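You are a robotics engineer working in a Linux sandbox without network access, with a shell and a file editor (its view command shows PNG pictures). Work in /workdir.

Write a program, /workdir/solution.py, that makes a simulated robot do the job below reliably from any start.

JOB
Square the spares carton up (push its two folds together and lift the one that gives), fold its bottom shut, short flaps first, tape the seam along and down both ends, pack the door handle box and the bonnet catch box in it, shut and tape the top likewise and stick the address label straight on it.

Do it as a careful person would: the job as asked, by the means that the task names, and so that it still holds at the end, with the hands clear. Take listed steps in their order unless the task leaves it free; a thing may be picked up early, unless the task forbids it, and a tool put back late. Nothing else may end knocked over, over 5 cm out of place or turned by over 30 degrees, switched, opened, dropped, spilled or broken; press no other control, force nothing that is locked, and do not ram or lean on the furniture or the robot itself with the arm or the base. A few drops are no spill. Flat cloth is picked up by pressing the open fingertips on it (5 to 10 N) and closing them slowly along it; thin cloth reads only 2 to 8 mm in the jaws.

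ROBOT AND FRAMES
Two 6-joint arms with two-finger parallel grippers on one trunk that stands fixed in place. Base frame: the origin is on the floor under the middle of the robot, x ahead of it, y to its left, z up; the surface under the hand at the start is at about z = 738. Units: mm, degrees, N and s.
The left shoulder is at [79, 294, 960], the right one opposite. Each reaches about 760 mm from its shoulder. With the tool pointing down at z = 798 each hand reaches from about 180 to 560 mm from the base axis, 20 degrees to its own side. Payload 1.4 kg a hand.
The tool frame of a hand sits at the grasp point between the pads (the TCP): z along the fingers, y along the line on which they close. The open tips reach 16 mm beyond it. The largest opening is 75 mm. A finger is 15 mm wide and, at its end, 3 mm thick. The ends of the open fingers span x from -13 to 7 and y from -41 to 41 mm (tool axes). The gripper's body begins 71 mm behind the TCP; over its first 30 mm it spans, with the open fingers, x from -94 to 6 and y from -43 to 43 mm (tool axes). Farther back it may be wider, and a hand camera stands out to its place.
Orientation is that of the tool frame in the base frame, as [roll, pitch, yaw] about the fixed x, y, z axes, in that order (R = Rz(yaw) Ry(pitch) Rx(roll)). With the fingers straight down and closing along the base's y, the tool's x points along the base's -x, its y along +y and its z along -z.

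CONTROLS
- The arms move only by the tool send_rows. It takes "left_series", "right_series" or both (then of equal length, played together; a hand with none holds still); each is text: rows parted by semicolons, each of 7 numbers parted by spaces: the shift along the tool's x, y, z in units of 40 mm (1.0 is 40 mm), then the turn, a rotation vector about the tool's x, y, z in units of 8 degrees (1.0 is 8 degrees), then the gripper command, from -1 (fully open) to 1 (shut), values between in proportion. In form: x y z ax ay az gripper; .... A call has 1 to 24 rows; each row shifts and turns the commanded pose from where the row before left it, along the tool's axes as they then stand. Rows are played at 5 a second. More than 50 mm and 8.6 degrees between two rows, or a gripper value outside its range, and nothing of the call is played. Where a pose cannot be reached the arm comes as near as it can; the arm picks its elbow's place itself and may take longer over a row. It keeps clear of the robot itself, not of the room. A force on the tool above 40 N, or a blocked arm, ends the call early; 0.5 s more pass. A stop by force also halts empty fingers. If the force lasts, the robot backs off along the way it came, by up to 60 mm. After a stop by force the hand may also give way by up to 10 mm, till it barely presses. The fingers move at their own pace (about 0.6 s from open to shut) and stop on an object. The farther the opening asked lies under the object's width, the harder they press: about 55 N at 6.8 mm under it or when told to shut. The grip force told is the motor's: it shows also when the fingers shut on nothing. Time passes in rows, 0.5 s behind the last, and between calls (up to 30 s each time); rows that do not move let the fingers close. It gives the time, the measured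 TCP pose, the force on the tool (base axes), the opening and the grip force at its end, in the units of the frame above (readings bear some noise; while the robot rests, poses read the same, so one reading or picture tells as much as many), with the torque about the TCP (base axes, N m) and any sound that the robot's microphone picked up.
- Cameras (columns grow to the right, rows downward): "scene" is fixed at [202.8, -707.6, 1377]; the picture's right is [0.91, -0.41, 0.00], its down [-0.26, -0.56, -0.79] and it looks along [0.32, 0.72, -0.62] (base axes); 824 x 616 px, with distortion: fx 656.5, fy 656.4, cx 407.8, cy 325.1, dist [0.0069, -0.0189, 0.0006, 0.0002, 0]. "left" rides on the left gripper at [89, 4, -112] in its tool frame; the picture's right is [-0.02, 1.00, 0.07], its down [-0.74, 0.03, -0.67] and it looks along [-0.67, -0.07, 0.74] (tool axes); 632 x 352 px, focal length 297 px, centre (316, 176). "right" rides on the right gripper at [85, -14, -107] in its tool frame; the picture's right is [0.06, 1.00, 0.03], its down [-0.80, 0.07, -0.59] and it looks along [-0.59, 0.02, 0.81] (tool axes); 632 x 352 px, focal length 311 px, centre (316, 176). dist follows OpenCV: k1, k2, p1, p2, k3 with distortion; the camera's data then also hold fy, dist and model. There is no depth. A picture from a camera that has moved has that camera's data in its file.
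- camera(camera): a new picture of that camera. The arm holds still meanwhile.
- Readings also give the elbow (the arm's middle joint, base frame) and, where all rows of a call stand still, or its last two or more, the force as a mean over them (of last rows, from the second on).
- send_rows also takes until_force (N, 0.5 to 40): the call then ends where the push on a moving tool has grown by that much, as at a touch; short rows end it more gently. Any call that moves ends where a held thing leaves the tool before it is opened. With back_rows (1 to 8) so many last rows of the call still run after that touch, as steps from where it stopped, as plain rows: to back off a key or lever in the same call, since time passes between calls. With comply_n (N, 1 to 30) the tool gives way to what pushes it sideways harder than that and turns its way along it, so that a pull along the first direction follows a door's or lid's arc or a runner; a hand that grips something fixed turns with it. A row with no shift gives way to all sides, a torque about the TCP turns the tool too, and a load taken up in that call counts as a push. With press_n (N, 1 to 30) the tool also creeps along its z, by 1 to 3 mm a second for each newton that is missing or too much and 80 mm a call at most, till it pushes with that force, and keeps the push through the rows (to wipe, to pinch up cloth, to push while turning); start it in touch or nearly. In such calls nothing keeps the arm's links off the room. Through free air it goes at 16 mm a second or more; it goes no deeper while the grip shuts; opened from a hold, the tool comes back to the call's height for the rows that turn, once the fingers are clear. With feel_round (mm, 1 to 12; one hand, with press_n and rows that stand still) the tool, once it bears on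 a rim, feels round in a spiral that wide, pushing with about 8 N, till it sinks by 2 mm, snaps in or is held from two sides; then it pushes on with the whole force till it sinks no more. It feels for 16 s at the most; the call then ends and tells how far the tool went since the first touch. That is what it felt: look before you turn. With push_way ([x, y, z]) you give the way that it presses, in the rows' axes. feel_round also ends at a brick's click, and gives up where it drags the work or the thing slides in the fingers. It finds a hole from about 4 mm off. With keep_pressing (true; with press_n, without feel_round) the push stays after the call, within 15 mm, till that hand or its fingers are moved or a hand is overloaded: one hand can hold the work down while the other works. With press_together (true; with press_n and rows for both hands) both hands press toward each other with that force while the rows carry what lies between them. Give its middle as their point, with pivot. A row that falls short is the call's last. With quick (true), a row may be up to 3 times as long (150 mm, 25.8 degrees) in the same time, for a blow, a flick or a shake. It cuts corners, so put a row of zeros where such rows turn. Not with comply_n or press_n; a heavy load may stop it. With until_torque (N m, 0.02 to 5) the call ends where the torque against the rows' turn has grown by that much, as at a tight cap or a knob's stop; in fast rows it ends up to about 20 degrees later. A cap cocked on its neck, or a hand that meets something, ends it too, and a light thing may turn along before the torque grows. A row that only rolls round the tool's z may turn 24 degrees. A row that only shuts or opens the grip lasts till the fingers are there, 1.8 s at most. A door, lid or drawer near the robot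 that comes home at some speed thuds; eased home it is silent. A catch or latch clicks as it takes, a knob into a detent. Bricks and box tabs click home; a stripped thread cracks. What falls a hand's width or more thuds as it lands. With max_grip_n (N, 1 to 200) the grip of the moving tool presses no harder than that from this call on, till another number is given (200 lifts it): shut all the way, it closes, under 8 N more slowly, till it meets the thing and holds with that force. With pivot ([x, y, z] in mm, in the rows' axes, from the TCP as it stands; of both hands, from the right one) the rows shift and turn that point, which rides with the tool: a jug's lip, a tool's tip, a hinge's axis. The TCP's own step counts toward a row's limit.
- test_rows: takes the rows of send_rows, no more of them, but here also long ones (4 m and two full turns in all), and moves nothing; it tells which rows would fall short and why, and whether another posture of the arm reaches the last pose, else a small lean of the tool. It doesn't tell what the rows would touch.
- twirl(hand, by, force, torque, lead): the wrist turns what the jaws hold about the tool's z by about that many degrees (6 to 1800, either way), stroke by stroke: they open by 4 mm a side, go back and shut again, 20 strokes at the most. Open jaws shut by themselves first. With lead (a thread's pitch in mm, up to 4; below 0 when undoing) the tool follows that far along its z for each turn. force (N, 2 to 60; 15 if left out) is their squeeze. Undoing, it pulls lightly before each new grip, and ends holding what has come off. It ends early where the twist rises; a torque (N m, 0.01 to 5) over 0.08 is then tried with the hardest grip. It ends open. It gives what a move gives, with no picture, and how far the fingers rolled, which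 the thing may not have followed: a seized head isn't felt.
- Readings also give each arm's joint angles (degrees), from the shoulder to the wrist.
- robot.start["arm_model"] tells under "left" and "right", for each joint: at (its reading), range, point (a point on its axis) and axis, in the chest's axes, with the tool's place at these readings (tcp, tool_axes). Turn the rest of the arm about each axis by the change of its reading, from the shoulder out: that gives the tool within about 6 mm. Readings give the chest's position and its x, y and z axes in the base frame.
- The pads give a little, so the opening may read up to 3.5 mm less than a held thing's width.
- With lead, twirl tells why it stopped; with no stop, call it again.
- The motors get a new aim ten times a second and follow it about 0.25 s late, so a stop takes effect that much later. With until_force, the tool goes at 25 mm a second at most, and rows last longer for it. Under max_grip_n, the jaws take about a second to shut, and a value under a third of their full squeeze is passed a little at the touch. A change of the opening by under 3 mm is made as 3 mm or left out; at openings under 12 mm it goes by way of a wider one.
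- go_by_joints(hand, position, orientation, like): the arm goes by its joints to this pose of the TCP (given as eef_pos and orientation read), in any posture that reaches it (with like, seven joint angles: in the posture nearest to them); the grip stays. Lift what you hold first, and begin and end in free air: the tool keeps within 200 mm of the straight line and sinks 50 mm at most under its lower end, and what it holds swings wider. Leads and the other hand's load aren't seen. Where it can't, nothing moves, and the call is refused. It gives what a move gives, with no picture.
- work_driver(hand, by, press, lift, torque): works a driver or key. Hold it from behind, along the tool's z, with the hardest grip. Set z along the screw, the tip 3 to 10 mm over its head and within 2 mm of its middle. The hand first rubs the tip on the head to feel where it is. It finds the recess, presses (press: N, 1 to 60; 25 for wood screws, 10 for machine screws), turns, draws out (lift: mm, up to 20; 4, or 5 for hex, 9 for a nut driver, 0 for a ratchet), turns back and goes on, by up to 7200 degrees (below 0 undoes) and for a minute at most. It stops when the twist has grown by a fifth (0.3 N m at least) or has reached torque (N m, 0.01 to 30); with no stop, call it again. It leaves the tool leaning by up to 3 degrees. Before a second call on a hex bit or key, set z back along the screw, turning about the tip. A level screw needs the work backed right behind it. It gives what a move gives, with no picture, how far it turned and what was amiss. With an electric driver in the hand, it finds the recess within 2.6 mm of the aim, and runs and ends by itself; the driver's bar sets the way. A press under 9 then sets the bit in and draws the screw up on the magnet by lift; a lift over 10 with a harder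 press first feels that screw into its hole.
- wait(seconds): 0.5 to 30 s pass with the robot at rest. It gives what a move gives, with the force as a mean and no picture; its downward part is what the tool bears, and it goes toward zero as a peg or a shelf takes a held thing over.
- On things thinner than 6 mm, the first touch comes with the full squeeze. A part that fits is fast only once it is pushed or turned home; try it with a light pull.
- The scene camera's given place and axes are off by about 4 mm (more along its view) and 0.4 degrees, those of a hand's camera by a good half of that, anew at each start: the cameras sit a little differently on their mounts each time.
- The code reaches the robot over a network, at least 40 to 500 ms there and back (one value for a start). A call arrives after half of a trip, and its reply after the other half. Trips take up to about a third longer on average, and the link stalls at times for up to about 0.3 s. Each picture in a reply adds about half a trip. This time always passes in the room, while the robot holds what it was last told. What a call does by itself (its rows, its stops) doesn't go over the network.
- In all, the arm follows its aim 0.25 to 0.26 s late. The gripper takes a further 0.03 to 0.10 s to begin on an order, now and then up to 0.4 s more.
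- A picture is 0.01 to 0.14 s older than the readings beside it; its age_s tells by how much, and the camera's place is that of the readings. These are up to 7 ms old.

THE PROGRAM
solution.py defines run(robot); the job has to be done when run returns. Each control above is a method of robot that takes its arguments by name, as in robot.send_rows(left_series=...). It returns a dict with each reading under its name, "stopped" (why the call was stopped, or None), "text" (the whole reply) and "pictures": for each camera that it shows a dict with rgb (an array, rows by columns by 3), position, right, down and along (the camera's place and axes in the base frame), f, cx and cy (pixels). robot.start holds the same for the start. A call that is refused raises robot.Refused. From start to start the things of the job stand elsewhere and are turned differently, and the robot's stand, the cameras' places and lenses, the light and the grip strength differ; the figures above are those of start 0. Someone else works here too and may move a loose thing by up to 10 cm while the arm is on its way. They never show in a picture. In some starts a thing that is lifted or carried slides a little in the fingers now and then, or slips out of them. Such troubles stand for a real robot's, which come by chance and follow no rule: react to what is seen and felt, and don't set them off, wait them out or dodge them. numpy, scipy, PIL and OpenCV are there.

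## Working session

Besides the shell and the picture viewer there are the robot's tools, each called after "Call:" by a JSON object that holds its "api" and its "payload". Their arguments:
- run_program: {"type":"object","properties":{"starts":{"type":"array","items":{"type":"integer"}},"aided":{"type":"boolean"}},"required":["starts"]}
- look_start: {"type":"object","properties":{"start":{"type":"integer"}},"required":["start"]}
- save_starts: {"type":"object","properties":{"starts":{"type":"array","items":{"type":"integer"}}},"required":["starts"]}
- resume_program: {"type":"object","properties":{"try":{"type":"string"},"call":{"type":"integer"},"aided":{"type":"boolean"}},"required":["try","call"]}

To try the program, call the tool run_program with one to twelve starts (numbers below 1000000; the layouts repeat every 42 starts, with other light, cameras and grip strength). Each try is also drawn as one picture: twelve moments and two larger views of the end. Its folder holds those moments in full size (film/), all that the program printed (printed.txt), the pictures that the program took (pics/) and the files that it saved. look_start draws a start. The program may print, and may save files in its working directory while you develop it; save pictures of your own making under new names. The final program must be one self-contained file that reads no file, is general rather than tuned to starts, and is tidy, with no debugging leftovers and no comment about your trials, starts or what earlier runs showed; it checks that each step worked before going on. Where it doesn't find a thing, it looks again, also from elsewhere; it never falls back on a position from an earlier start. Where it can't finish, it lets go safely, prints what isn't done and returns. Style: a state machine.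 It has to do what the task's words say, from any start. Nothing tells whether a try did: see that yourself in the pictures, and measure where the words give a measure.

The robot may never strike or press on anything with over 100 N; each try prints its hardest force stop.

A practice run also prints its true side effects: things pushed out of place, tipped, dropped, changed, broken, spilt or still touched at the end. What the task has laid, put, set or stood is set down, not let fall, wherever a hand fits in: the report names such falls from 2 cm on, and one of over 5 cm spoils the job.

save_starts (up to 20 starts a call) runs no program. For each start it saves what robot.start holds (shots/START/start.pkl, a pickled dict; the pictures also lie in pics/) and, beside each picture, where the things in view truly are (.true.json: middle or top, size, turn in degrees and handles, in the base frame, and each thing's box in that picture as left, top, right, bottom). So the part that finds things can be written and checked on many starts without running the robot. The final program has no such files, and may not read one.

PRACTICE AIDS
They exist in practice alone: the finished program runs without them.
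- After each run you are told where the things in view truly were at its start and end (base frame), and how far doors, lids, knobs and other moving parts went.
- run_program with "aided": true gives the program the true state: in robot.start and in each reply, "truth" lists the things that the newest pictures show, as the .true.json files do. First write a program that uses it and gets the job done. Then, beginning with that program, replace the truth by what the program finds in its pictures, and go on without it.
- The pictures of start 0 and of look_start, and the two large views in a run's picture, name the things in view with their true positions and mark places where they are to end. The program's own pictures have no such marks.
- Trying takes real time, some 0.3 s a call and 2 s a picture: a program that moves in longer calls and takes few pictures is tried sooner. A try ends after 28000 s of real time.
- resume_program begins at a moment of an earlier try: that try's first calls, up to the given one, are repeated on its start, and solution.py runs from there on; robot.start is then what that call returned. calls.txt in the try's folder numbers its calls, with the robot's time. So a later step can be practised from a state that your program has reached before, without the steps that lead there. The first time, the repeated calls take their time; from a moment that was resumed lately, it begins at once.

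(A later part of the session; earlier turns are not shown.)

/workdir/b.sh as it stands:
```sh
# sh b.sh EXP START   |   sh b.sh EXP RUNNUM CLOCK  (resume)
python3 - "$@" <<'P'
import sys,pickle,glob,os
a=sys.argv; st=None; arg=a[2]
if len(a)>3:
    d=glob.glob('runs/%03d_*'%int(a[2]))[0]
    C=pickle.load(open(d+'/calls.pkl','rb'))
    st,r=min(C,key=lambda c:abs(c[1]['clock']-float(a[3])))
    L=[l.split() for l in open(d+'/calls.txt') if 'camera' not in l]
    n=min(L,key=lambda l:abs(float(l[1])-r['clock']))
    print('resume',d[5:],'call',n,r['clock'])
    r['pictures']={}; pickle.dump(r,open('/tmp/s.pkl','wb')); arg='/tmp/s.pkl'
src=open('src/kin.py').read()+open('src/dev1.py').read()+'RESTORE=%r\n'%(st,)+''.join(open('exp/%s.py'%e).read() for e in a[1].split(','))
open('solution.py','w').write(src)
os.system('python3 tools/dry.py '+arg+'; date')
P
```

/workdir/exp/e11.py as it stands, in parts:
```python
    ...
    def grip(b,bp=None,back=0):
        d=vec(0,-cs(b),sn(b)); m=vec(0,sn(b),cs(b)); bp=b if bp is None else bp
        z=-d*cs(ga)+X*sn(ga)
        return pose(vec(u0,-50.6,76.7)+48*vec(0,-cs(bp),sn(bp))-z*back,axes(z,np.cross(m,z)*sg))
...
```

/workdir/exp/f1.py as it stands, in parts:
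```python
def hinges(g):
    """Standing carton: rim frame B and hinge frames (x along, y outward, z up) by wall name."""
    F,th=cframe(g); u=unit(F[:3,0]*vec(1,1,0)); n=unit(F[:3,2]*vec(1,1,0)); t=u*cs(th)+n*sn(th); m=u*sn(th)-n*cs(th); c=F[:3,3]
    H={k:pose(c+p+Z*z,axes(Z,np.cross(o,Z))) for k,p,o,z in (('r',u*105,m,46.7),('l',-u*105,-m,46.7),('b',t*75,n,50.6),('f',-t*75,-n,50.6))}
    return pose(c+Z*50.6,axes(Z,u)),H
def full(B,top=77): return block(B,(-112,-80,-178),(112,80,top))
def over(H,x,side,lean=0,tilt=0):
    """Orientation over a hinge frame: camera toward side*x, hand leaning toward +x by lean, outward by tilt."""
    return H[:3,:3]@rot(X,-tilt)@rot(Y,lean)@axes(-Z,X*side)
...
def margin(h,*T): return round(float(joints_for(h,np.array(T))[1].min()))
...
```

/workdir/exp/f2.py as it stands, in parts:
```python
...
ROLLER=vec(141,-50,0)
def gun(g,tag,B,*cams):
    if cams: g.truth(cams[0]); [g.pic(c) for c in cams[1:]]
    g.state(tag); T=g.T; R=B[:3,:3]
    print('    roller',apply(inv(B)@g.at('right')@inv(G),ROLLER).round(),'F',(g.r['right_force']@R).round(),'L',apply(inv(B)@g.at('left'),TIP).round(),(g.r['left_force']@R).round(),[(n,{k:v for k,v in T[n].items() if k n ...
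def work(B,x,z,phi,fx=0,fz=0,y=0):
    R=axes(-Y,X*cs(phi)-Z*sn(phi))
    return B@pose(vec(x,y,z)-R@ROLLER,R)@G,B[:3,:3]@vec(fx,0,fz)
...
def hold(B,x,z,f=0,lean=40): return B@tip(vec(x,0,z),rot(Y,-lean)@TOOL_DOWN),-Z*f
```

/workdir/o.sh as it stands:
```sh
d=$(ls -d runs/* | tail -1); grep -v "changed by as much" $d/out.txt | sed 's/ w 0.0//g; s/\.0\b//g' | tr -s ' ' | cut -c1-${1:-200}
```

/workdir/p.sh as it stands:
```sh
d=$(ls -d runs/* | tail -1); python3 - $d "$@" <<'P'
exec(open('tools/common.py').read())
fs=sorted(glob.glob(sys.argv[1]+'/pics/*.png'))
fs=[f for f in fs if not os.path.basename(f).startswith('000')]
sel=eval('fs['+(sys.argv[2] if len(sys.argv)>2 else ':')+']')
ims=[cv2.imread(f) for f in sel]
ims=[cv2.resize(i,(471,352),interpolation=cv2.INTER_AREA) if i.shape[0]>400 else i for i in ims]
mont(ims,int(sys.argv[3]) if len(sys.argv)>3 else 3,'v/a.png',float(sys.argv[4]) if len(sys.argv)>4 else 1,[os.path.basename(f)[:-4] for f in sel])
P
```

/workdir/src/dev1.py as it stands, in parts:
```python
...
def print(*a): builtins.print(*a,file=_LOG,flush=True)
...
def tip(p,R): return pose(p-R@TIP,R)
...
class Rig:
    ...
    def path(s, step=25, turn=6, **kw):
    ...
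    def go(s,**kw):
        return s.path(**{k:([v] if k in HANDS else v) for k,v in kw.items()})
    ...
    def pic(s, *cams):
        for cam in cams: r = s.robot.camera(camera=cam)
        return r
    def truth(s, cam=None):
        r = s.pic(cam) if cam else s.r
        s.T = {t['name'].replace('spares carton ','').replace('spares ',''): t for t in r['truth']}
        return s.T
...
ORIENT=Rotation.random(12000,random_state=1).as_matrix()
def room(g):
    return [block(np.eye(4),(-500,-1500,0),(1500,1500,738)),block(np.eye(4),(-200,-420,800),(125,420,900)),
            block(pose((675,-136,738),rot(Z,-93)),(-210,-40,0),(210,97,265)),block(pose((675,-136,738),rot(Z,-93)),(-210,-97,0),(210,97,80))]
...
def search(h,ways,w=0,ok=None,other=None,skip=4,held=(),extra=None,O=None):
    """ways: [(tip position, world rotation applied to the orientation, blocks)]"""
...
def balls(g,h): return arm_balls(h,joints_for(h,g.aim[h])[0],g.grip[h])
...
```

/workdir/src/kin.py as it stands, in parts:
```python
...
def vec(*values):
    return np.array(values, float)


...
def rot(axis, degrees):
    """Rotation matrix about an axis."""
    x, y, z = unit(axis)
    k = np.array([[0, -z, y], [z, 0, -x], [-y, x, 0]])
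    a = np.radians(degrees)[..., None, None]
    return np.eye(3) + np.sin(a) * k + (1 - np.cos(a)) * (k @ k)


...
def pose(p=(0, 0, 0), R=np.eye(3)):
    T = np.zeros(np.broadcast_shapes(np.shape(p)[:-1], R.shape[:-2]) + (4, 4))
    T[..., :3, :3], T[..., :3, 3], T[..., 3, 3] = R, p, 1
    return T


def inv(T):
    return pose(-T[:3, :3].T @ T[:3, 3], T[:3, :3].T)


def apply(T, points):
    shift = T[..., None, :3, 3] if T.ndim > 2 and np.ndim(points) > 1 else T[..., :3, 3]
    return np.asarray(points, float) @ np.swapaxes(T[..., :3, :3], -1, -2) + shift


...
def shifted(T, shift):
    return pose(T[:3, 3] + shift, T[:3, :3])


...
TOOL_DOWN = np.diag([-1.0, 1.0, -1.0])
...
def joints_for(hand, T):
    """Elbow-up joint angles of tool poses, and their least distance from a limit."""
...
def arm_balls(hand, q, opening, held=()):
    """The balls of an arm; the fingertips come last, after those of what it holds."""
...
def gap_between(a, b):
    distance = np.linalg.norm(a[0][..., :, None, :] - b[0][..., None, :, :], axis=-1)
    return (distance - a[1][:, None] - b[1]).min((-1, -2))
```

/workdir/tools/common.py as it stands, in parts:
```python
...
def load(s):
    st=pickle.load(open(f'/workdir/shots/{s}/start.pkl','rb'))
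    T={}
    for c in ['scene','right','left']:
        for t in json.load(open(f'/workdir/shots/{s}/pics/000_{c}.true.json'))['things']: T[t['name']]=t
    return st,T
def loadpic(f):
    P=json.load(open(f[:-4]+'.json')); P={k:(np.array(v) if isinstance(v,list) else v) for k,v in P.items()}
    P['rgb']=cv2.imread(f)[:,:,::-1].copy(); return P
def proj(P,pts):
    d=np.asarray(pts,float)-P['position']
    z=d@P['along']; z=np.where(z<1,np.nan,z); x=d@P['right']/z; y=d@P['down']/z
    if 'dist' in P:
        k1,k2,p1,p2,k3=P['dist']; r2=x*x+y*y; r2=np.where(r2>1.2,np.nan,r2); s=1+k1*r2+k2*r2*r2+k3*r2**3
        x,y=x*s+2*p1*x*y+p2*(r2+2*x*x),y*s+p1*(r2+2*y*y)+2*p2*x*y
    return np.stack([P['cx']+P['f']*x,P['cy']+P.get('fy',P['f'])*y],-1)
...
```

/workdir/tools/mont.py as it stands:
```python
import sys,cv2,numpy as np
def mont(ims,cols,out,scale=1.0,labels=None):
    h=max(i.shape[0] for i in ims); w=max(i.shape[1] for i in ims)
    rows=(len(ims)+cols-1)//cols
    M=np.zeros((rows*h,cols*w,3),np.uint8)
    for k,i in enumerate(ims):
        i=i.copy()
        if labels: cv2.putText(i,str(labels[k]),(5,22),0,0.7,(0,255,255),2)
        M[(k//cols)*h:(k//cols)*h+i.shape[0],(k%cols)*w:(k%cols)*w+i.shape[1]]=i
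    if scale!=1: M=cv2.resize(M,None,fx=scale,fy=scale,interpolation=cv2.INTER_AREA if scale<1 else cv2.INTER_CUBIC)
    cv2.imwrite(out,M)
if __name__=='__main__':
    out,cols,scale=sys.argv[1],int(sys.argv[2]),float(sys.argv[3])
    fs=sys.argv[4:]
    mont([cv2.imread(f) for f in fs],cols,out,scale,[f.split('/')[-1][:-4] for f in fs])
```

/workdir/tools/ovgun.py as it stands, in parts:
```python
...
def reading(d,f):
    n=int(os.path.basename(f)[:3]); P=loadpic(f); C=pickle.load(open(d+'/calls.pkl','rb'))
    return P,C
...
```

View /workdir/v/a.png

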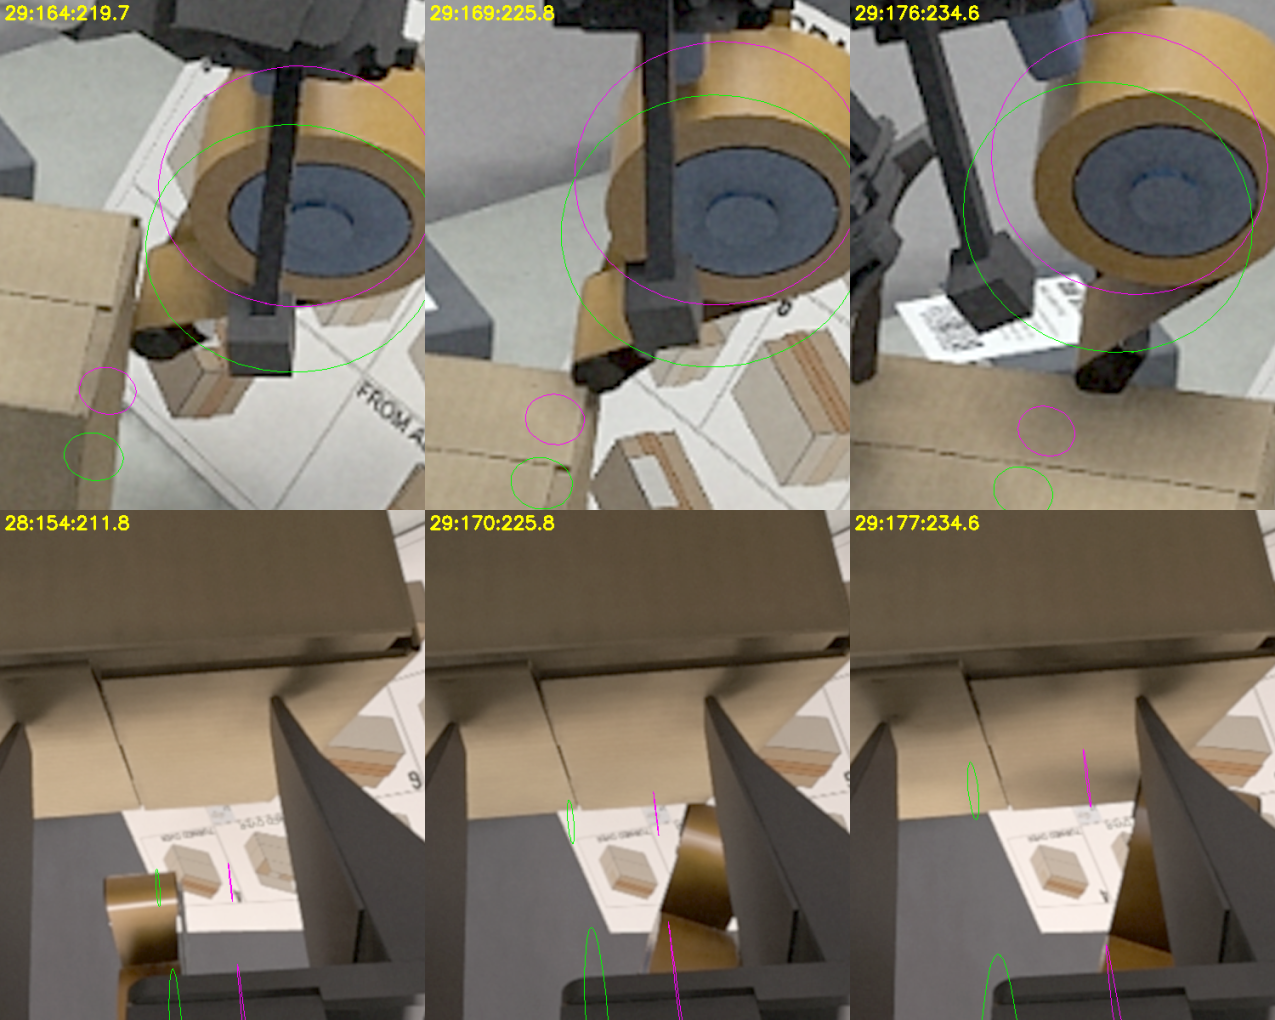

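```bash
cd /workdir
cat > exp/e23.py <<'E'

G=pose([-58,-17,2],rot(Y,-36)@TOOL_DOWN@rot(Z,180))
def main(g):
    g.truth('scene'); B,H=hinges(g); B=shifted(B,Z*3.4); g.pic('right')
    g.load['right']=(4.5,tuple(float(x) for x in apply(inv(G),vec(10,0,0)))); g.point['right']=apply(inv(G),ROLLER)
    W=[(160,20,92),(150,-50,92),(122,-50,92),(112,-50,92,-1.5),(112,-50,92,-4),(112,-30,92,-4),(112,-10,90,-4),(112,0,88,-1.5),(106,9,85,-1,0),(95,7,80,-1,-4),(80,7,75,-1,-8),(50,7,75,-1,-8),(20,7,75,-1,-8)]
    print('#',[margin('right',work(B,*w)[0]) for w in W],[round(gap_between(arm_balls('right',joints_for('right',work(B,*w)[0])[0],22),balls(g,'left'))) for w in W])
    for i,w in enumerate(W):
        g.go(right=work(B,*w),step=5 if i>1 else 15); gun(g,w,B,*{0:('left',),4:('scene',),8:('scene','left'),10:('left',),12:('scene','left','right')}.get(i,()))
E
sh b.sh f1,f2,f3,e23 29 214.5
```

```text
dry ok 24 calls
# [21, 47, 50, 51, 51, 46, 43, 42, 42, 46, 50, 50, 50] [224, 206, 179, 169, 169, 170, 164, 157, 140, 108, 73, 49, 24]

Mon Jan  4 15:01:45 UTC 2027
resume 029_start13 call ['123', '214.5', 's', 'send_rows'] 214.5
```

Call:
{"api": "resume_program", "payload": {"try": "029_start13", "call": 123, "aided": true}}

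```text
start 13: the program ran to its end; ended at 238 s after 24 calls; force stops 0; side effects: parcel back bottom is still touched; parcel front bottom is still touched; parcel gun is still touched; picture: runs/030_start13/film.png
truly, at the start (base frame, mm): spares carton middle [394.0, -155.0, 740.0], turned -100.0 degrees; door handle box middle [347.0, 103.0, 755.0], turned -130.0 degrees; spares carton inside top [350.0, -148.0, 817.0], turned -100.0 degrees; bonnet catch box middle [358.0, 258.0, 756.0], turned 29.0 degrees; address label middle [545.0, 205.0, 814.0], turned -101.0 degrees; spares carton left bottom flap middle [316.0, -111.0, 747.0], turned to 0.0 degrees (shut 90.0, open 0.0); spares carton front bottom flap middle [307.0, -140.0, 740.0], turned to 0.0 degrees (shut 90.0, open 0.0); label feeder middle [571.0, 199.0, 776.0], turned -101.0 degrees; spares carton left wall middle [399.0, -126.0, 747.0], turned to 2.0 degrees (shut 90.0, open 0.0); spares carton back bottom flap middle [281.0, -288.0, 749.0], turned to 0.0 degrees (shut 90.0, open 0.0); spares carton right bottom flap middle [280.0, -318.0, 743.0], turned to -0.0 degrees (shut 90.0, open 0.0); spares carton back wall middle [368.0, -303.0, 749.0], turned to 178.0 degrees (shut 90.0, open 0.0); spares carton left top flap middle [483.0, -140.0, 747.0], turned to 0.0 degrees (shut 90.0, open 0.0); spares carton front top flap middle [482.0, -171.0, 740.0], turned to 0.0 degrees (shut 90.0, open 0.0); spares carton right wall middle [363.0, -333.0, 743.0], turned to 2.0 degrees (shut 90.0, open 0.0); spares carton back top flap middle [456.0, -318.0, 749.0], turned to 0.0 degrees (shut 90.0, open 0.0)
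truly, at the end (base frame, mm): spares carton middle [327.0, -111.0, 871.0], turned -43.0 degrees; door handle box middle [344.0, 106.0, 755.0], turned -134.0 degrees; spares carton inside top [377.0, -53.0, 916.0], turned -43.0 degrees; bonnet catch box middle [358.0, 258.0, 756.0], turned 29.0 degrees; address label middle [545.0, 205.0, 814.0], turned -101.0 degrees; spares carton left bottom flap middle [328.0, -9.0, 913.0], turned to 90.0 degrees (shut 90.0, open 0.0); spares carton left wall middle [304.0, 16.0, 864.0], turned to 87.5 degrees (shut 90.0, open 0.0); spares carton back bottom flap middle [408.0, -28.0, 922.0], turned to 90.3 degrees (shut 90.0, open 0.0); spares carton front bottom flap middle [351.0, -81.0, 922.0], turned to 90.3 degrees (shut 90.0, open 0.0); blue tape gun middle [446.0, -132.0, 1049.0], turned -61.0 degrees; spares carton back wall middle [436.0, -3.0, 871.0], turned to 92.5 degrees (shut 90.0, open 0.0); spares carton right bottom flap middle [431.0, -100.0, 922.0], turned to 90.0 degrees (shut 90.0, open 0.0); spares carton left top flap middle [308.0, 12.0, 780.0], turned to 0.7 degrees (shut 90.0, open 0.0); spares carton front top flap middle [332.0, -114.0, 783.0], turned to 1.3 degrees (shut 90.0, open 0.0); spares carton right wall middle [460.0, -129.0, 878.0], turned to 87.5 degrees (shut 90.0, open 0.0); spares carton right top flap middle [464.0, -133.0, 794.0], turned to 0.0 degrees (shut 90.0, open 0.0)
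truly, parts that move: spares carton left bottom flap turns from 90 (shut) to 0 (open) degrees: 0 at the start, 0 to 90 on the way, 90 at the end; spares carton front bottom flap turns from 90 (shut) to 0 (open) degrees: 0 at the start, 0 to 90.3 on the way, 90.3 at the end; spares carton left wall turns from 90 (shut) to 0 (open) degrees: 2 at the start, 2 to 87.5 on the way, 87.5 at the end; spares carton back bottom flap turns from 90 (shut) to 0 (open) degrees: 0 at the start, 0 to 90.3 on the way, 90.3 at the end; spares carton right bottom flap turns from 90 (shut) to 0 (open) degrees: -0 at the start, -0 to 90 on the way, 90 at the end; spares carton back wall turns from 90 (shut) to 0 (open) degrees: 178 at the start, 92.5 to 178 on the way, 92.5 at the end; spares carton left top flap turns from 90 (shut) to 0 (open) degrees: 0 at the start, 0 to 0.7 on the way, 0.7 at the end; spares carton front top flap turns from 90 (shut) to 0 (open) degrees: 0 at the start, 0 to 1.3 on the way, 1.3 at the end
```

```bash
cd /workdir && sh o.sh 400 | grep roller && sh p.sh 1: 3 .75
```

```text
 roller [157. -3. 21.] F [-3. -2. -6.] L [-71. -1. 7.] [-1. -2. 18.] []
 roller [148. -2. -52.] F [ 0. 1. -4.] L [-71. -1. 7.] [-1. 0. 19.] []
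 roller [121. -2. -51.] F [ 1. -0. -4.] L [-71. -1. 7.] [-2. 0. 18.] []
 roller [108. -3. -52.] F [ 1. -1. -5.] L [-71. -1. 7.] [-1. -0. 19.] []
 roller [105. -3. -51.] F [ 3. -0. -4.] L [-71. -1. 7.] [-1. -1. 21.] []
 roller [105. -6. -31.] F [ 3. -1. -5.] L [-71. -1. 7.] [-1. 0. 20.] []
 roller [105. -6. -15.] F [ 3. -1. -5.] L [-71. -1. 7.] [-2. -1. 19.] []
 roller [107. -1. -4.] F [ 1. -1. -7.] L [-71. -1. 7.] [-0. 0. 17.] []
 roller [106. -1. 7.] F [ 2. 2. -2.] L [-71. -1. 7.] [-0. 0. 18.] []
 roller [102. -23. -14.] F [ 2. 1. -2.] L [-71. -1. 7.] [-1. -0. 19.] []
 roller [ 99. -39. -25.] F [ 4. 2. -1.] L [-71. -1. 7.] [-1. -0. 19.] []
 roller [ 94. -41. -21.] F [ 7. 1. -3.] L [-74. -1. 8.] [-3. 1. 20.] []
 roller [ 84. -41. -13.] F [ 7. 0. -3.] L [-82. -1. 5.] [-4. 1. 21.] []
```

View /workdir/v/a.png

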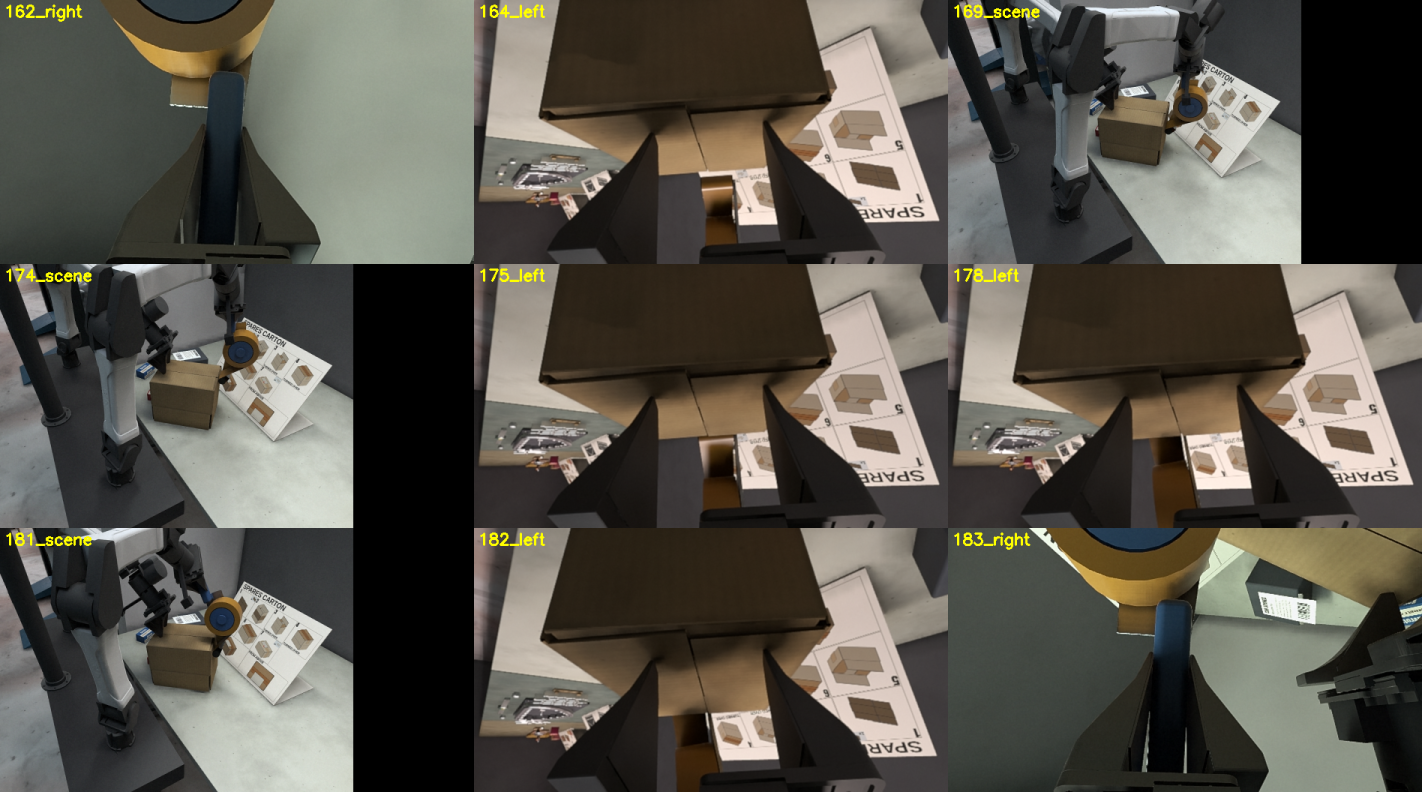

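```bash
cd /workdir && ls runs/030_start13/film && python3 - <<'P'
exec(open('tools/common.py').read())
fs=sorted(glob.glob('runs/030_start13/film/*'))
ims=[]
for n in (169,174,181):
    P=loadpic('runs/030_start13/pics/%d_scene.png'%n); c=proj(P,vec(470,-135,920)).astype(int)
    ims.append(cv2.resize(P['rgb'][c[1]-60:c[1]+60,c[0]-60:c[0]+60,::-1],None,fx=4,fy=4,interpolation=cv2.INTER_CUBIC))
f=cv2.imread('runs/030_start13/film.png'); print(f.shape)
top=np.hstack(ims); b=f[int(f.shape[0]*.6):]; b=cv2.resize(b,(top.shape[1],int(b.shape[0]*top.shape[1]/b.shape[1])))
cv2.imwrite('v/a.png',np.vstack([top,b]))
P
```

```text
00_212s.png
01_212s.png
02_215s.png
03_215s.png
04_222s.png
05_222s.png
06_228s.png
07_228s.png
08_236s.png
09_236s.png
10_238s.png
11_238s.png
(1000, 1280, 3)
```

View /workdir/v/a.png

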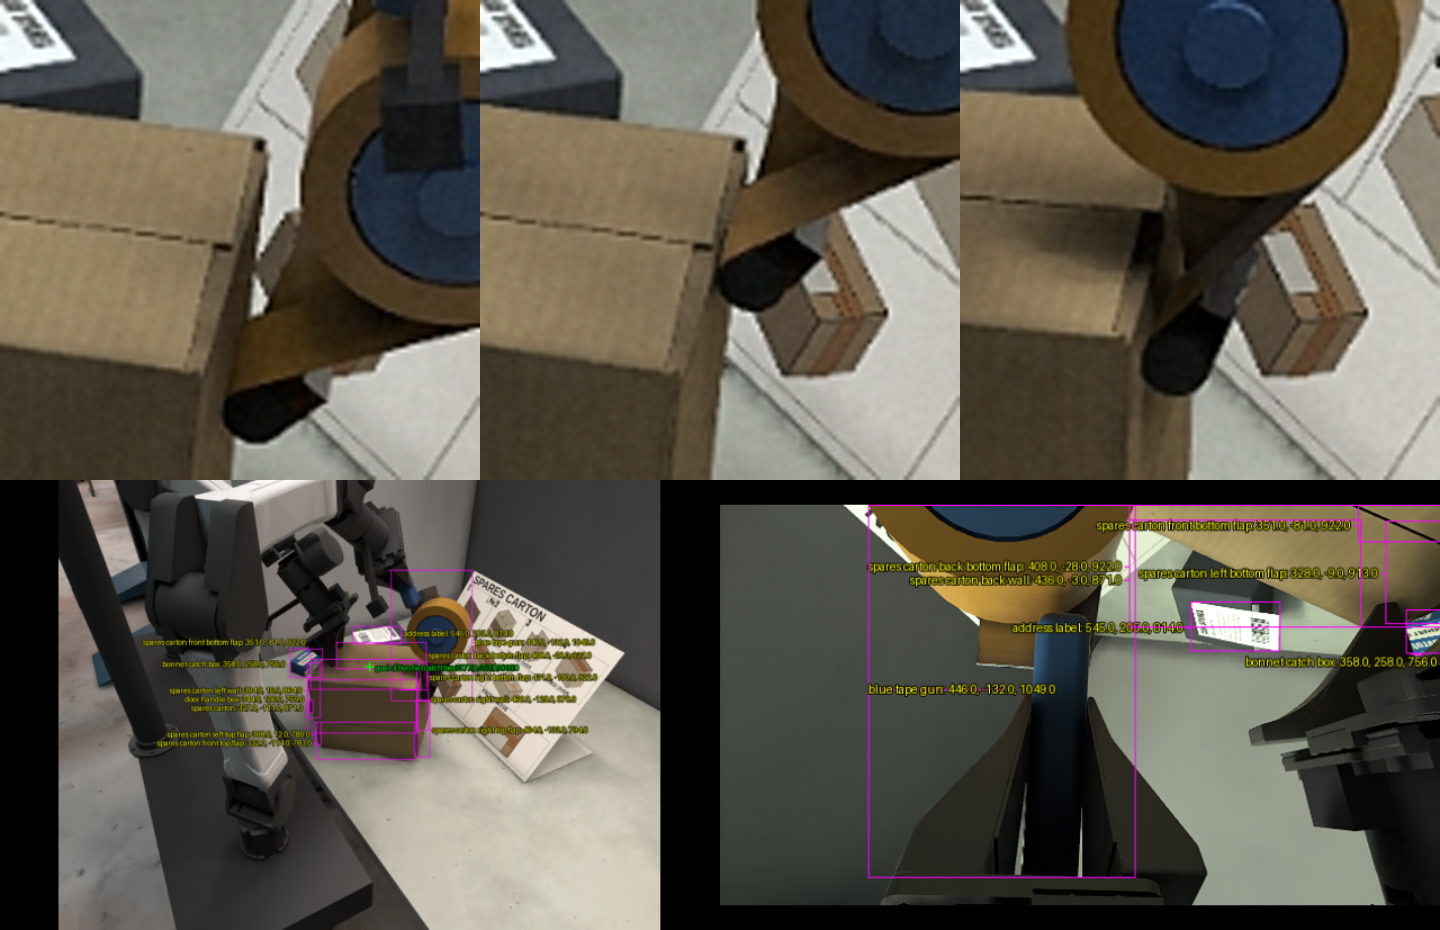

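```bash
cd /workdir && python3 - <<'P'
import re
s=open('exp/e23.py').read()
s=re.sub(r"    W=\[.*\n","    W=[(160,20,92),(150,-40,92),(122,-40,92),(108,-40,92,-1.5),(108,-40,92,-8),(108,-20,92,-7),(108,5,90,-6),(108,15,88,-2),(105,26,85,-1,0),(90,26,85,-1,0),(80,24,85,-1,-10),(50,24,85,-1,-12),(20,24,85,-1,-12),(40,80,85)]\n",s)
s=s.replace("{0:('left',),4:('scene',),8:('scene','left'),10:('left',),12:('scene','left','right')}","{4:('scene',),8:('scene','left'),12:('scene','left'),13:('scene','left')}")
open('exp/e23.py','w').write(s)
P
cat > z.sh <<'E'
# sh z.sh x y z half [slice] [cols] [scale]: crops of the last run's pictures round a point
d=$(ls -d runs/* | tail -1); python3 - $d "$@" <<'P'
exec(open('tools/common.py').read())
a=sys.argv; fs=[f for f in sorted(glob.glob(a[1]+'/pics/*.png')) if not os.path.basename(f).startswith('000')]
fs=eval('fs['+(a[6] if len(a)>6 else ':')+']'); p=vec(*map(float,a[2:5])); ims=[]
for f in fs:
    P=loadpic(f); c=np.nan_to_num(proj(P,p)); r=float(a[5])*P['f']/np.linalg.norm(p-P['position']); k=200/r
    ims.append(cv2.warpAffine(P['rgb'][:,:,::-1].copy(),np.array([[k,0,200-k*c[0]],[0,k,180-k*c[1]]]),(400,360),flags=cv2.INTER_CUBIC))
mont(ims,int(a[7]) if len(a)>7 else 4,'v/a.png',float(a[8]) if len(a)>8 else 1,[os.path.basename(f)[:-4] for f in fs])
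P
E
sh b.sh f1,f2,f3,e23 29 214.5
```

```text
dry ok 24 calls
# [21, 44, 48, 49, 49, 44, 39, 38, 38, 39, 40, 41, 42, 26] [224, 207, 179, 166, 166, 167, 163, 157, 145, 131, 122, 96, 67, 104]

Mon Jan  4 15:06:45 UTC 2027
resume 029_start13 call ['123', '214.5', 's', 'send_rows'] 214.5
```

Call:
{"api": "resume_program", "payload": {"try": "029_start13", "call": 123, "aided": true}}

```text
start 13: the program ran to its end; ended at 241 s after 24 calls; force stops 0; side effects: parcel back bottom is still touched; parcel front bottom is still touched; parcel gun is still touched; picture: runs/031_start13/film.png
truly, at the start (base frame, mm): spares carton middle [394.0, -155.0, 740.0], turned -100.0 degrees; door handle box middle [347.0, 103.0, 755.0], turned -130.0 degrees; spares carton inside top [350.0, -148.0, 817.0], turned -100.0 degrees; bonnet catch box middle [358.0, 258.0, 756.0], turned 29.0 degrees; address label middle [545.0, 205.0, 814.0], turned -101.0 degrees; spares carton left bottom flap middle [316.0, -111.0, 747.0], turned to 0.0 degrees (shut 90.0, open 0.0); spares carton front bottom flap middle [307.0, -140.0, 740.0], turned to 0.0 degrees (shut 90.0, open 0.0); label feeder middle [571.0, 199.0, 776.0], turned -101.0 degrees; spares carton left wall middle [399.0, -126.0, 747.0], turned to 2.0 degrees (shut 90.0, open 0.0); spares carton back bottom flap middle [281.0, -288.0, 749.0], turned to 0.0 degrees (shut 90.0, open 0.0); spares carton right bottom flap middle [280.0, -318.0, 743.0], turned to -0.0 degrees (shut 90.0, open 0.0); spares carton back wall middle [368.0, -303.0, 749.0], turned to 178.0 degrees (shut 90.0, open 0.0); spares carton left top flap middle [483.0, -140.0, 747.0], turned to 0.0 degrees (shut 90.0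, open 0.0); spares carton front top flap middle [482.0, -171.0, 740.0], turned to 0.0 degrees (shut 90.0, open 0.0); spares carton right wall middle [363.0, -333.0, 743.0], turned to 2.0 degrees (shut 90.0, open 0.0); spares carton back top flap middle [456.0, -318.0, 749.0], turned to 0.0 degrees (shut 90.0, open 0.0)
truly, at the end (base frame, mm): spares carton middle [334.0, -116.0, 865.0], turned -43.0 degrees; door handle box middle [344.0, 106.0, 755.0], turned -134.0 degrees; spares carton inside top [386.0, -60.0, 910.0], turned -43.0 degrees; bonnet catch box middle [358.0, 258.0, 756.0], turned 29.0 degrees; address label middle [545.0, 205.0, 814.0], turned -101.0 degrees; spares carton left bottom flap middle [337.0, -16.0, 912.0], turned to 90.1 degrees (shut 90.0, open 0.0); spares carton left wall middle [310.0, 11.0, 865.0], turned to 87.4 degrees (shut 90.0, open 0.0); spares carton back bottom flap middle [417.0, -36.0, 915.0], turned to 90.3 degrees (shut 90.0, open 0.0); spares carton front bottom flap middle [360.0, -88.0, 915.0], turned to 90.3 degrees (shut 90.0, open 0.0); blue tape gun middle [457.0, -105.0, 1136.0], turned -37.0 degrees; spares carton back wall middle [443.0, -8.0, 865.0], turned to 92.6 degrees (shut 90.0, open 0.0); spares carton right bottom flap middle [440.0, -107.0, 912.0], turned to 90.1 degrees (shut 90.0, open 0.0); spares carton left top flap middle [311.0, 10.0, 780.0], turned to 0.7 degrees (shut 90.0, open 0.0); spares carton front top flap middle [334.0, -116.0, 776.0], turned to 0.4 degrees (shut 90.0, open 0.0); spares carton right wall middle [467.0, -134.0, 865.0], turned to 87.4 degrees (shut 90.0, open 0.0); spares carton right top flap middle [467.0, -134.0, 780.0], turned to 0.0 degrees (shut 90.0, open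 0.0)
truly, parts that move: spares carton left bottom flap turns from 90 (shut) to 0 (open) degrees: 0 at the start, 0 to 90.1 on the way, 90.1 at the end; spares carton front bottom flap turns from 90 (shut) to 0 (open) degrees: 0 at the start, 0 to 90.3 on the way, 90.3 at the end; spares carton left wall turns from 90 (shut) to 0 (open) degrees: 2 at the start, 2 to 87.4 on the way, 87.4 at the end; spares carton back bottom flap turns from 90 (shut) to 0 (open) degrees: 0 at the start, 0 to 90.3 on the way, 90.3 at the end; spares carton right bottom flap turns from 90 (shut) to 0 (open) degrees: -0 at the start, -0 to 90.1 on the way, 90.1 at the end; spares carton back wall turns from 90 (shut) to 0 (open) degrees: 178 at the start, 92.6 to 178 on the way, 92.6 at the end; spares carton left top flap turns from 90 (shut) to 0 (open) degrees: 0 at the start, 0 to 0.7 on the way, 0.7 at the end; spares carton front top flap turns from 90 (shut) to 0 (open) degrees: 0 at the start, 0 to 0.7 on the way, 0.4 at the end
```

```bash
cd /workdir && sh o.sh 400 | grep -E "roller|!" && sh z.sh 440 -110 930 120 1:
```

```text
 roller [158. -2. 20.] F [-3. -2. -6.] L [-71. -1. 7.] [-1. -2. 18.] []
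 roller [147. -3. -42.] F [ 1. 1. -4.] L [-71. -1. 7.] [-1. 0. 19.] []
 roller [121. -1. -41.] F [ 1. -0. -4.] L [-71. -1. 7.] [-2. 0. 17.] []
 roller [108. -2. -41.] F [ 4. 1. -3.] L [-71. -1. 7.] [-1. -0. 19.] []
 roller [ 99. -3. -40.] F [ 9. 1. -3.] L [-71. -1. 7.] [-1. -1. 21.] []
 ! heard: rip
 roller [ 99. -9. -24.] F [ 4. -1. -6.] L [-72. -0. 8.] [-3. -1. 19.] []
 ! heard: rip
 roller [99. -9. 1.] F [ 7. 1. -3.] L [-72. -0. 8.] [-2. -1. 19.] []
 roller [101. -1. 14.] F [ 2. 1. -2.] L [-71. -1. 7.] [-1. 0. 18.] []
 roller [90. -1. 24.] F [-0. -1. -4.] L [-71. -1. 7.] [-1. -0. 19.] []
 roller [73. -3. 24.] F [ 0. 0. -2.] L [-71. -1. 7.] [-0. 1. 18.] []
 ! heard: rip
 roller [72. -3. 20.] F [0. 1. 7.] L [-71. -1. 7.] [-2. -0. 19.] []
 ! heard: rip
 roller [62. -3. 19.] F [ 1. -1. 7.] L [-71. -0. 7.] [-1. 1. 20.] []
 ! heard: rip
 roller [32. -3. 19.] F [ 2. -1. 7.] L [-71. -0. 7.] [-1. 1. 18.] []
 ! heard: rip
 roller [37. 0. 82.] F [-1. -2. -6.] L [-71. -1. 7.] [-2. -0. 20.] []
```

View /workdir/v/a.png

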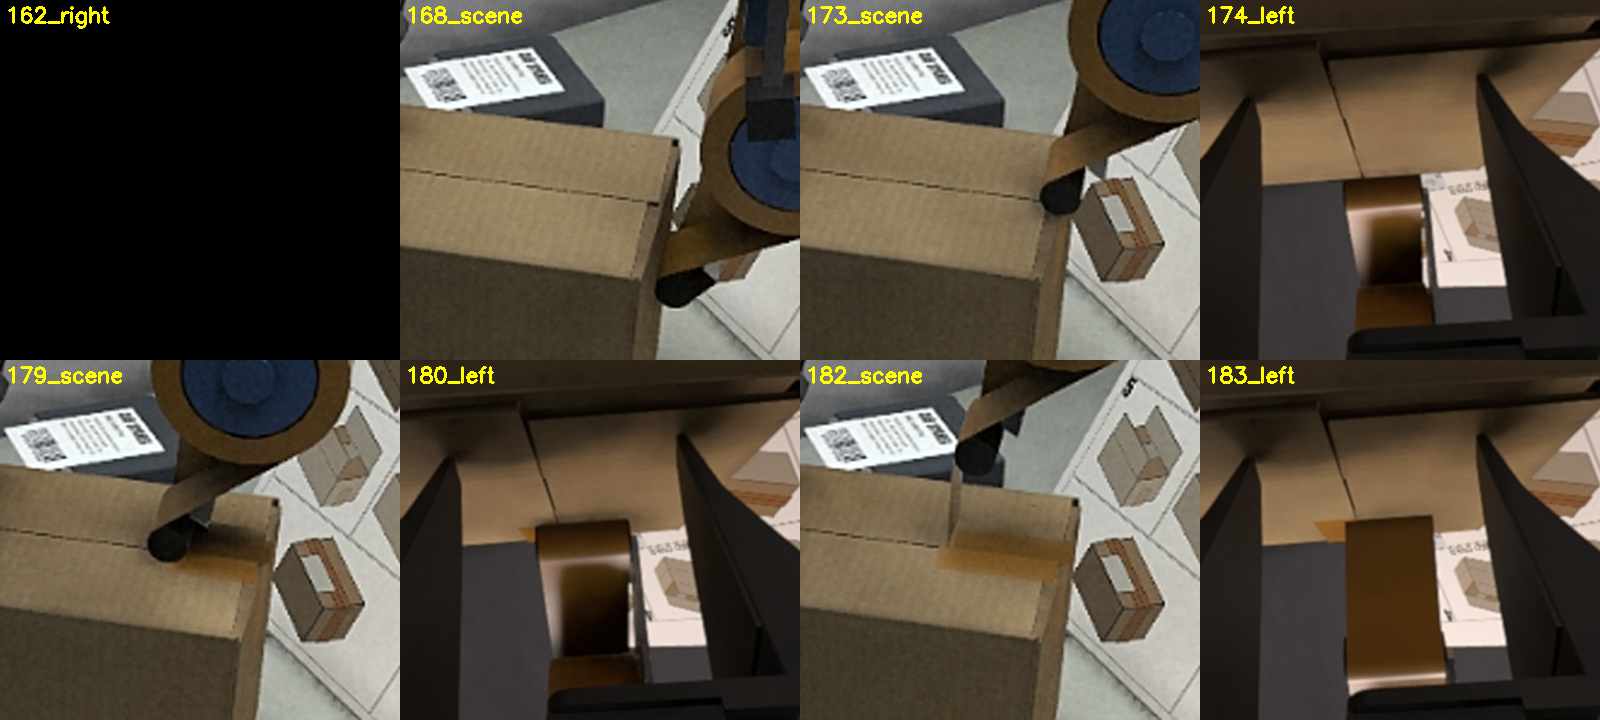

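```bash
cd /workdir
python3 - <<'P'
import pickle
C=pickle.load(open('/workdir/runs/031_start13/calls.pkl','rb'))
print([r['clock'] for s,r in C]); r=C[-3][1]; print({k:v for k,v in r.items() if k not in('truth','text')})
P
cat > exp/e24.py <<'E'

G=pose([-58,-17,2],rot(Y,-36)@TOOL_DOWN@rot(Z,180)); ROLLER=vec(148,-37,0)
GUNB=np.array([(26,7,0,60),(141,-50,12,16),(141,-50,-12,18),(100,-30,-10,25),(-60,-17,0,20),(-100,-17,0,20),(-140,-17,0,20)],float)
def main(g):
    g.truth('scene'); B,H=hinges(g); B=shifted(B,Z*3.4)
    held=np.c_[apply(inv(G),GUNB[:,:3]),GUNB[:,3]]
    g.point['right']=apply(inv(G),ROLLER)
    g.path(left=[hold(B,-70,10),hold(B,-90,50)],step=8); gun(g,'lifted',B,'left')
    R=over(H['b'],0,-1,-25,38); g.grip['left']=0
    def L(x,y,z,f=0,fx=0): return tip(apply(B,vec(x,y,z)),R),B[:3,:3]@vec(fx,0,-f)
    g.path(left=[shifted(hold(B,-90,50)[0],B[:3,1]*70),L(-60,100,30)])
    def gap(w,l): return round(gap_between(arm_balls('right',joints_for('right',work(B,*w)[0])[0],22,held),arm_balls('left',joints_for('left',l[0])[0],0)))
    W=[(0,12.5,75,-2,-12),(-50,12.5,55,-2,-12),(-92,12.5,38,-2,-12)]
    print('#',[margin('right',work(B,*w)[0]) for w in W],[gap(w,L(-60,100,30)) for w in W])
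    for w in W: g.go(right=work(B,*w),step=6); gun(g,w,B)
    g.path(left=[L(-10,60,25),L(-10,20,20),L(-10,15,4),L(-10,15,4,22)],step=10); gun(g,'held',B,'scene')
    W=[(-105,12.5,35,-2,-10),(-117,9,35,2,-8),(-121,-3,35,7,-2),(-121,-25,35,8,-2),(-121,-55,35,8,-2),(-121,-57,50,8,-2),(-124,-57,65,8,-2),(-129,-57,80,8,-2),(-150,-57,70),(-150,30,60)]
    print('#',[margin('right',work(B,*w)[0]) for w in W],[gap(w,L(-10,15,4)) for w in W])
    for i,w in enumerate(W):
        g.go(right=work(B,*w),step=5,turn=3); gun(g,w,B,*{4:('scene',),7:('scene',),9:('scene','left','right')}.get(i,()))
E
sh b.sh f1,f2,f3,e24 31 237
```

```text
[216.4, 218.1, 219.9, 221.1, 222.5, 224.1, 225.9, 227.2, 228.5, 230.2, 231.8, 233.8, 235.8, 239.3, 240.7]
{'stopped': None, 'clock': 235.8, 'left_eef_pos': [327.2, -5.3, 936.9], 'left_orientation': [179.3, 39.1, 136.9], 'left_force': [0.0, 1.2, 17.6], 'left_moment': [0.05, -0.06, -0.09], 'left_width': 69.4, 'left_grasp_force': 0.0, 'left_joint angles': [50.3, 5.9, 0.0, 114.2, 21.0, 95.2, 5.6], 'left_elbow': [90.1, 264.1, 1223.0], 'right_eef_pos': [416.6, -92.7, 1139.4], 'right_orientation': [-168.8, 53.0, -124.3], 'right_force': [0.7, -1.7, 7.4], 'right_moment': [-0.04, -0.15, -0.06], 'right_width': 21.8, 'right_grasp_force': 60.1, 'right_joint angles': [27.2, -1.7, 0.0, 83.7, 45.1, 78.3, -17.1], 'right_elbow': [70.9, -293.9, 1223.9], "right joints allow a turn about the tool's z of": [140.0, -100.0], 'chest position': [-0.3, -0.0, 959.9], 'chest axes': [[1.0, 0.0, 0.0003], [0.0, 1.0, 0.0], [-0.0003, 0.0, 1.0]], 'heard': 'rip'}
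dry ok 26 calls
# [47, 46, 25] [81, 62, 51]
# [22, 21, 21, 21, 21, 34, 49, 59, 53, 33] [3, 5, 1, -5, -4, -18, -17, -4, -19, 9]

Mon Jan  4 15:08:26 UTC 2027
resume 031_start13 call ['141', '235.8', 's', 'send_rows'] 235.8
```

```bash
cd /workdir && python3 - <<'P'
s=open('exp/e24.py').read()
s=s.replace("R=over(H['b'],0,-1,-25,38); g.grip['left']=0","""g.grip['left']=0
    bs=[arm_balls('right',joints_for('right',work(B,*w)[0])[0],22,held) for w in ((-92,12,38),(-121,-55,35),(-121,-55,55),(-125,-55,75),(-150,-55,65))]
    other=np.vstack([b[0] for b in bs]),np.hstack([b[1] for b in bs])
    for x in (-10,20,50): R=search('left',[(apply(B,vec(x,15,4)),np.eye(3),room(g)+[full(B,0)])],other=other,ok=lambda O:O[:,2,2]<-.55,O=ORIENT[:4000])
    R=search('left',[(apply(B,vec(5,15,4)),np.eye(3),room(g)+[full(B,0)])],other=other,ok=lambda O:O[:,2,2]<-.55,O=ORIENT[:4000])""").replace("L(-10,","L(5,")
open('exp/e24.py','w').write(s)
P
sh b.sh f1,f2,f3,e24 31 236
```

```text
dry ok 26 calls
search left margin 25 clear 7 z [-0.3 -0.6 -0.7] x [-0.4 -0.6  0.7]
search left margin 9 clear 8 z [-0.4 -0.6 -0.7] x [-0.3 -0.7  0.7]
search left margin 20 clear 9 z [-0.2 -0.7 -0.6] x [-0.8 -0.2  0.5]
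search left margin 29 clear 6 z [-0.2 -0.6 -0.7] x [-0.4 -0.6  0.7]
# [47, 46, 25] [75, 45, 63]
# [22, 21, 21, 21, 21, 34, 49, 59, 53, 33] [26, 24, 21, 22, 21, 34, 42, 24, 40, 35]

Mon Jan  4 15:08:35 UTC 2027
resume 031_start13 call ['141', '235.8', 's', 'send_rows'] 235.8
```

Call:
{"api": "resume_program", "payload": {"try": "031_start13", "call": 141, "aided": true}}

```text
start 13: the program ran to its end; ended at 290 s after 26 calls; force stops 0; side effects: parcel back bottom is still touched; parcel gun is still touched; picture: runs/032_start13/film.png
truly, at the start (base frame, mm): spares carton middle [394.0, -155.0, 740.0], turned -100.0 degrees; door handle box middle [347.0, 103.0, 755.0], turned -130.0 degrees; spares carton inside top [350.0, -148.0, 817.0], turned -100.0 degrees; bonnet catch box middle [358.0, 258.0, 756.0], turned 29.0 degrees; address label middle [545.0, 205.0, 814.0], turned -101.0 degrees; spares carton left bottom flap middle [316.0, -111.0, 747.0], turned to 0.0 degrees (shut 90.0, open 0.0); spares carton front bottom flap middle [307.0, -140.0, 740.0], turned to 0.0 degrees (shut 90.0, open 0.0); label feeder middle [571.0, 199.0, 776.0], turned -101.0 degrees; spares carton left wall middle [399.0, -126.0, 747.0], turned to 2.0 degrees (shut 90.0, open 0.0); spares carton back bottom flap middle [281.0, -288.0, 749.0], turned to 0.0 degrees (shut 90.0, open 0.0); spares carton right bottom flap middle [280.0, -318.0, 743.0], turned to -0.0 degrees (shut 90.0, open 0.0); spares carton back wall middle [368.0, -303.0, 749.0], turned to 178.0 degrees (shut 90.0, open 0.0); spares carton left top flap middle [483.0, -140.0, 747.0], turned to 0.0 degrees (shut 90.0, open 0.0); spares carton front top flap middle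 [482.0, -171.0, 740.0], turned to 0.0 degrees (shut 90.0, open 0.0); spares carton right wall middle [363.0, -333.0, 743.0], turned to 2.0 degrees (shut 90.0, open 0.0); spares carton back top flap middle [456.0, -318.0, 749.0], turned to 0.0 degrees (shut 90.0, open 0.0)
truly, at the end (base frame, mm): spares carton middle [334.0, -117.0, 865.0], turned -43.0 degrees; door handle box middle [344.0, 106.0, 755.0], turned -134.0 degrees; spares carton inside top [386.0, -61.0, 910.0], turned -43.0 degrees; bonnet catch box middle [358.0, 258.0, 756.0], turned 29.0 degrees; address label middle [545.0, 205.0, 814.0], turned -101.0 degrees; spares carton back bottom flap middle [416.0, -37.0, 915.0], turned to 90.3 degrees (shut 90.0, open 0.0); spares carton right bottom flap middle [440.0, -108.0, 912.0], turned to 90.1 degrees (shut 90.0, open 0.0); spares carton front bottom flap middle [359.0, -89.0, 915.0], turned to 90.2 degrees (shut 90.0, open 0.0); spares carton back wall middle [442.0, -9.0, 865.0], turned to 92.5 degrees (shut 90.0, open 0.0); spares carton left bottom flap middle [336.0, -18.0, 911.0], turned to 90.4 degrees (shut 90.0, open 0.0); blue tape gun middle [261.0, 77.0, 1090.0], turned -40.0 degrees; spares carton right wall middle [467.0, -135.0, 865.0], turned to 87.5 degrees (shut 90.0, open 0.0); spares carton left wall middle [309.0, 9.0, 865.0], turned to 87.5 degrees (shut 90.0, open 0.0); spares carton right top flap middle [467.0, -135.0, 780.0], turned to 0.0 degrees (shut 90.0, open 0.0); spares carton front top flap middle [334.0, -117.0, 776.0], turned to 1.5 degrees (shut 90.0, open 0.0); spares carton left top flap middle [310.0, 9.0, 780.0], turned to 0.7 degrees (shut 90.0, open 0.0)
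truly, parts that move: spares carton left bottom flap turns from 90 (shut) to 0 (open) degrees: 0 at the start, 0 to 90.4 on the way, 90.4 at the end; spares carton front bottom flap turns from 90 (shut) to 0 (open) degrees: 0 at the start, 0 to 90.3 on the way, 90.2 at the end; spares carton left wall turns from 90 (shut) to 0 (open) degrees: 2 at the start, 2 to 87.5 on the way, 87.5 at the end; spares carton back bottom flap turns from 90 (shut) to 0 (open) degrees: 0 at the start, 0 to 90.4 on the way, 90.3 at the end; spares carton right bottom flap turns from 90 (shut) to 0 (open) degrees: -0 at the start, -0 to 90.1 on the way, 90.1 at the end; spares carton back wall turns from 90 (shut) to 0 (open) degrees: 178 at the start, 92.5 to 178 on the way, 92.5 at the end; spares carton left top flap turns from 90 (shut) to 0 (open) degrees: 0 at the start, 0 to 0.7 on the way, 0.7 at the end; spares carton front top flap turns from 90 (shut) to 0 (open) degrees: 0 at the start, 0 to 1.5 on the way, 1.5 at the end
```

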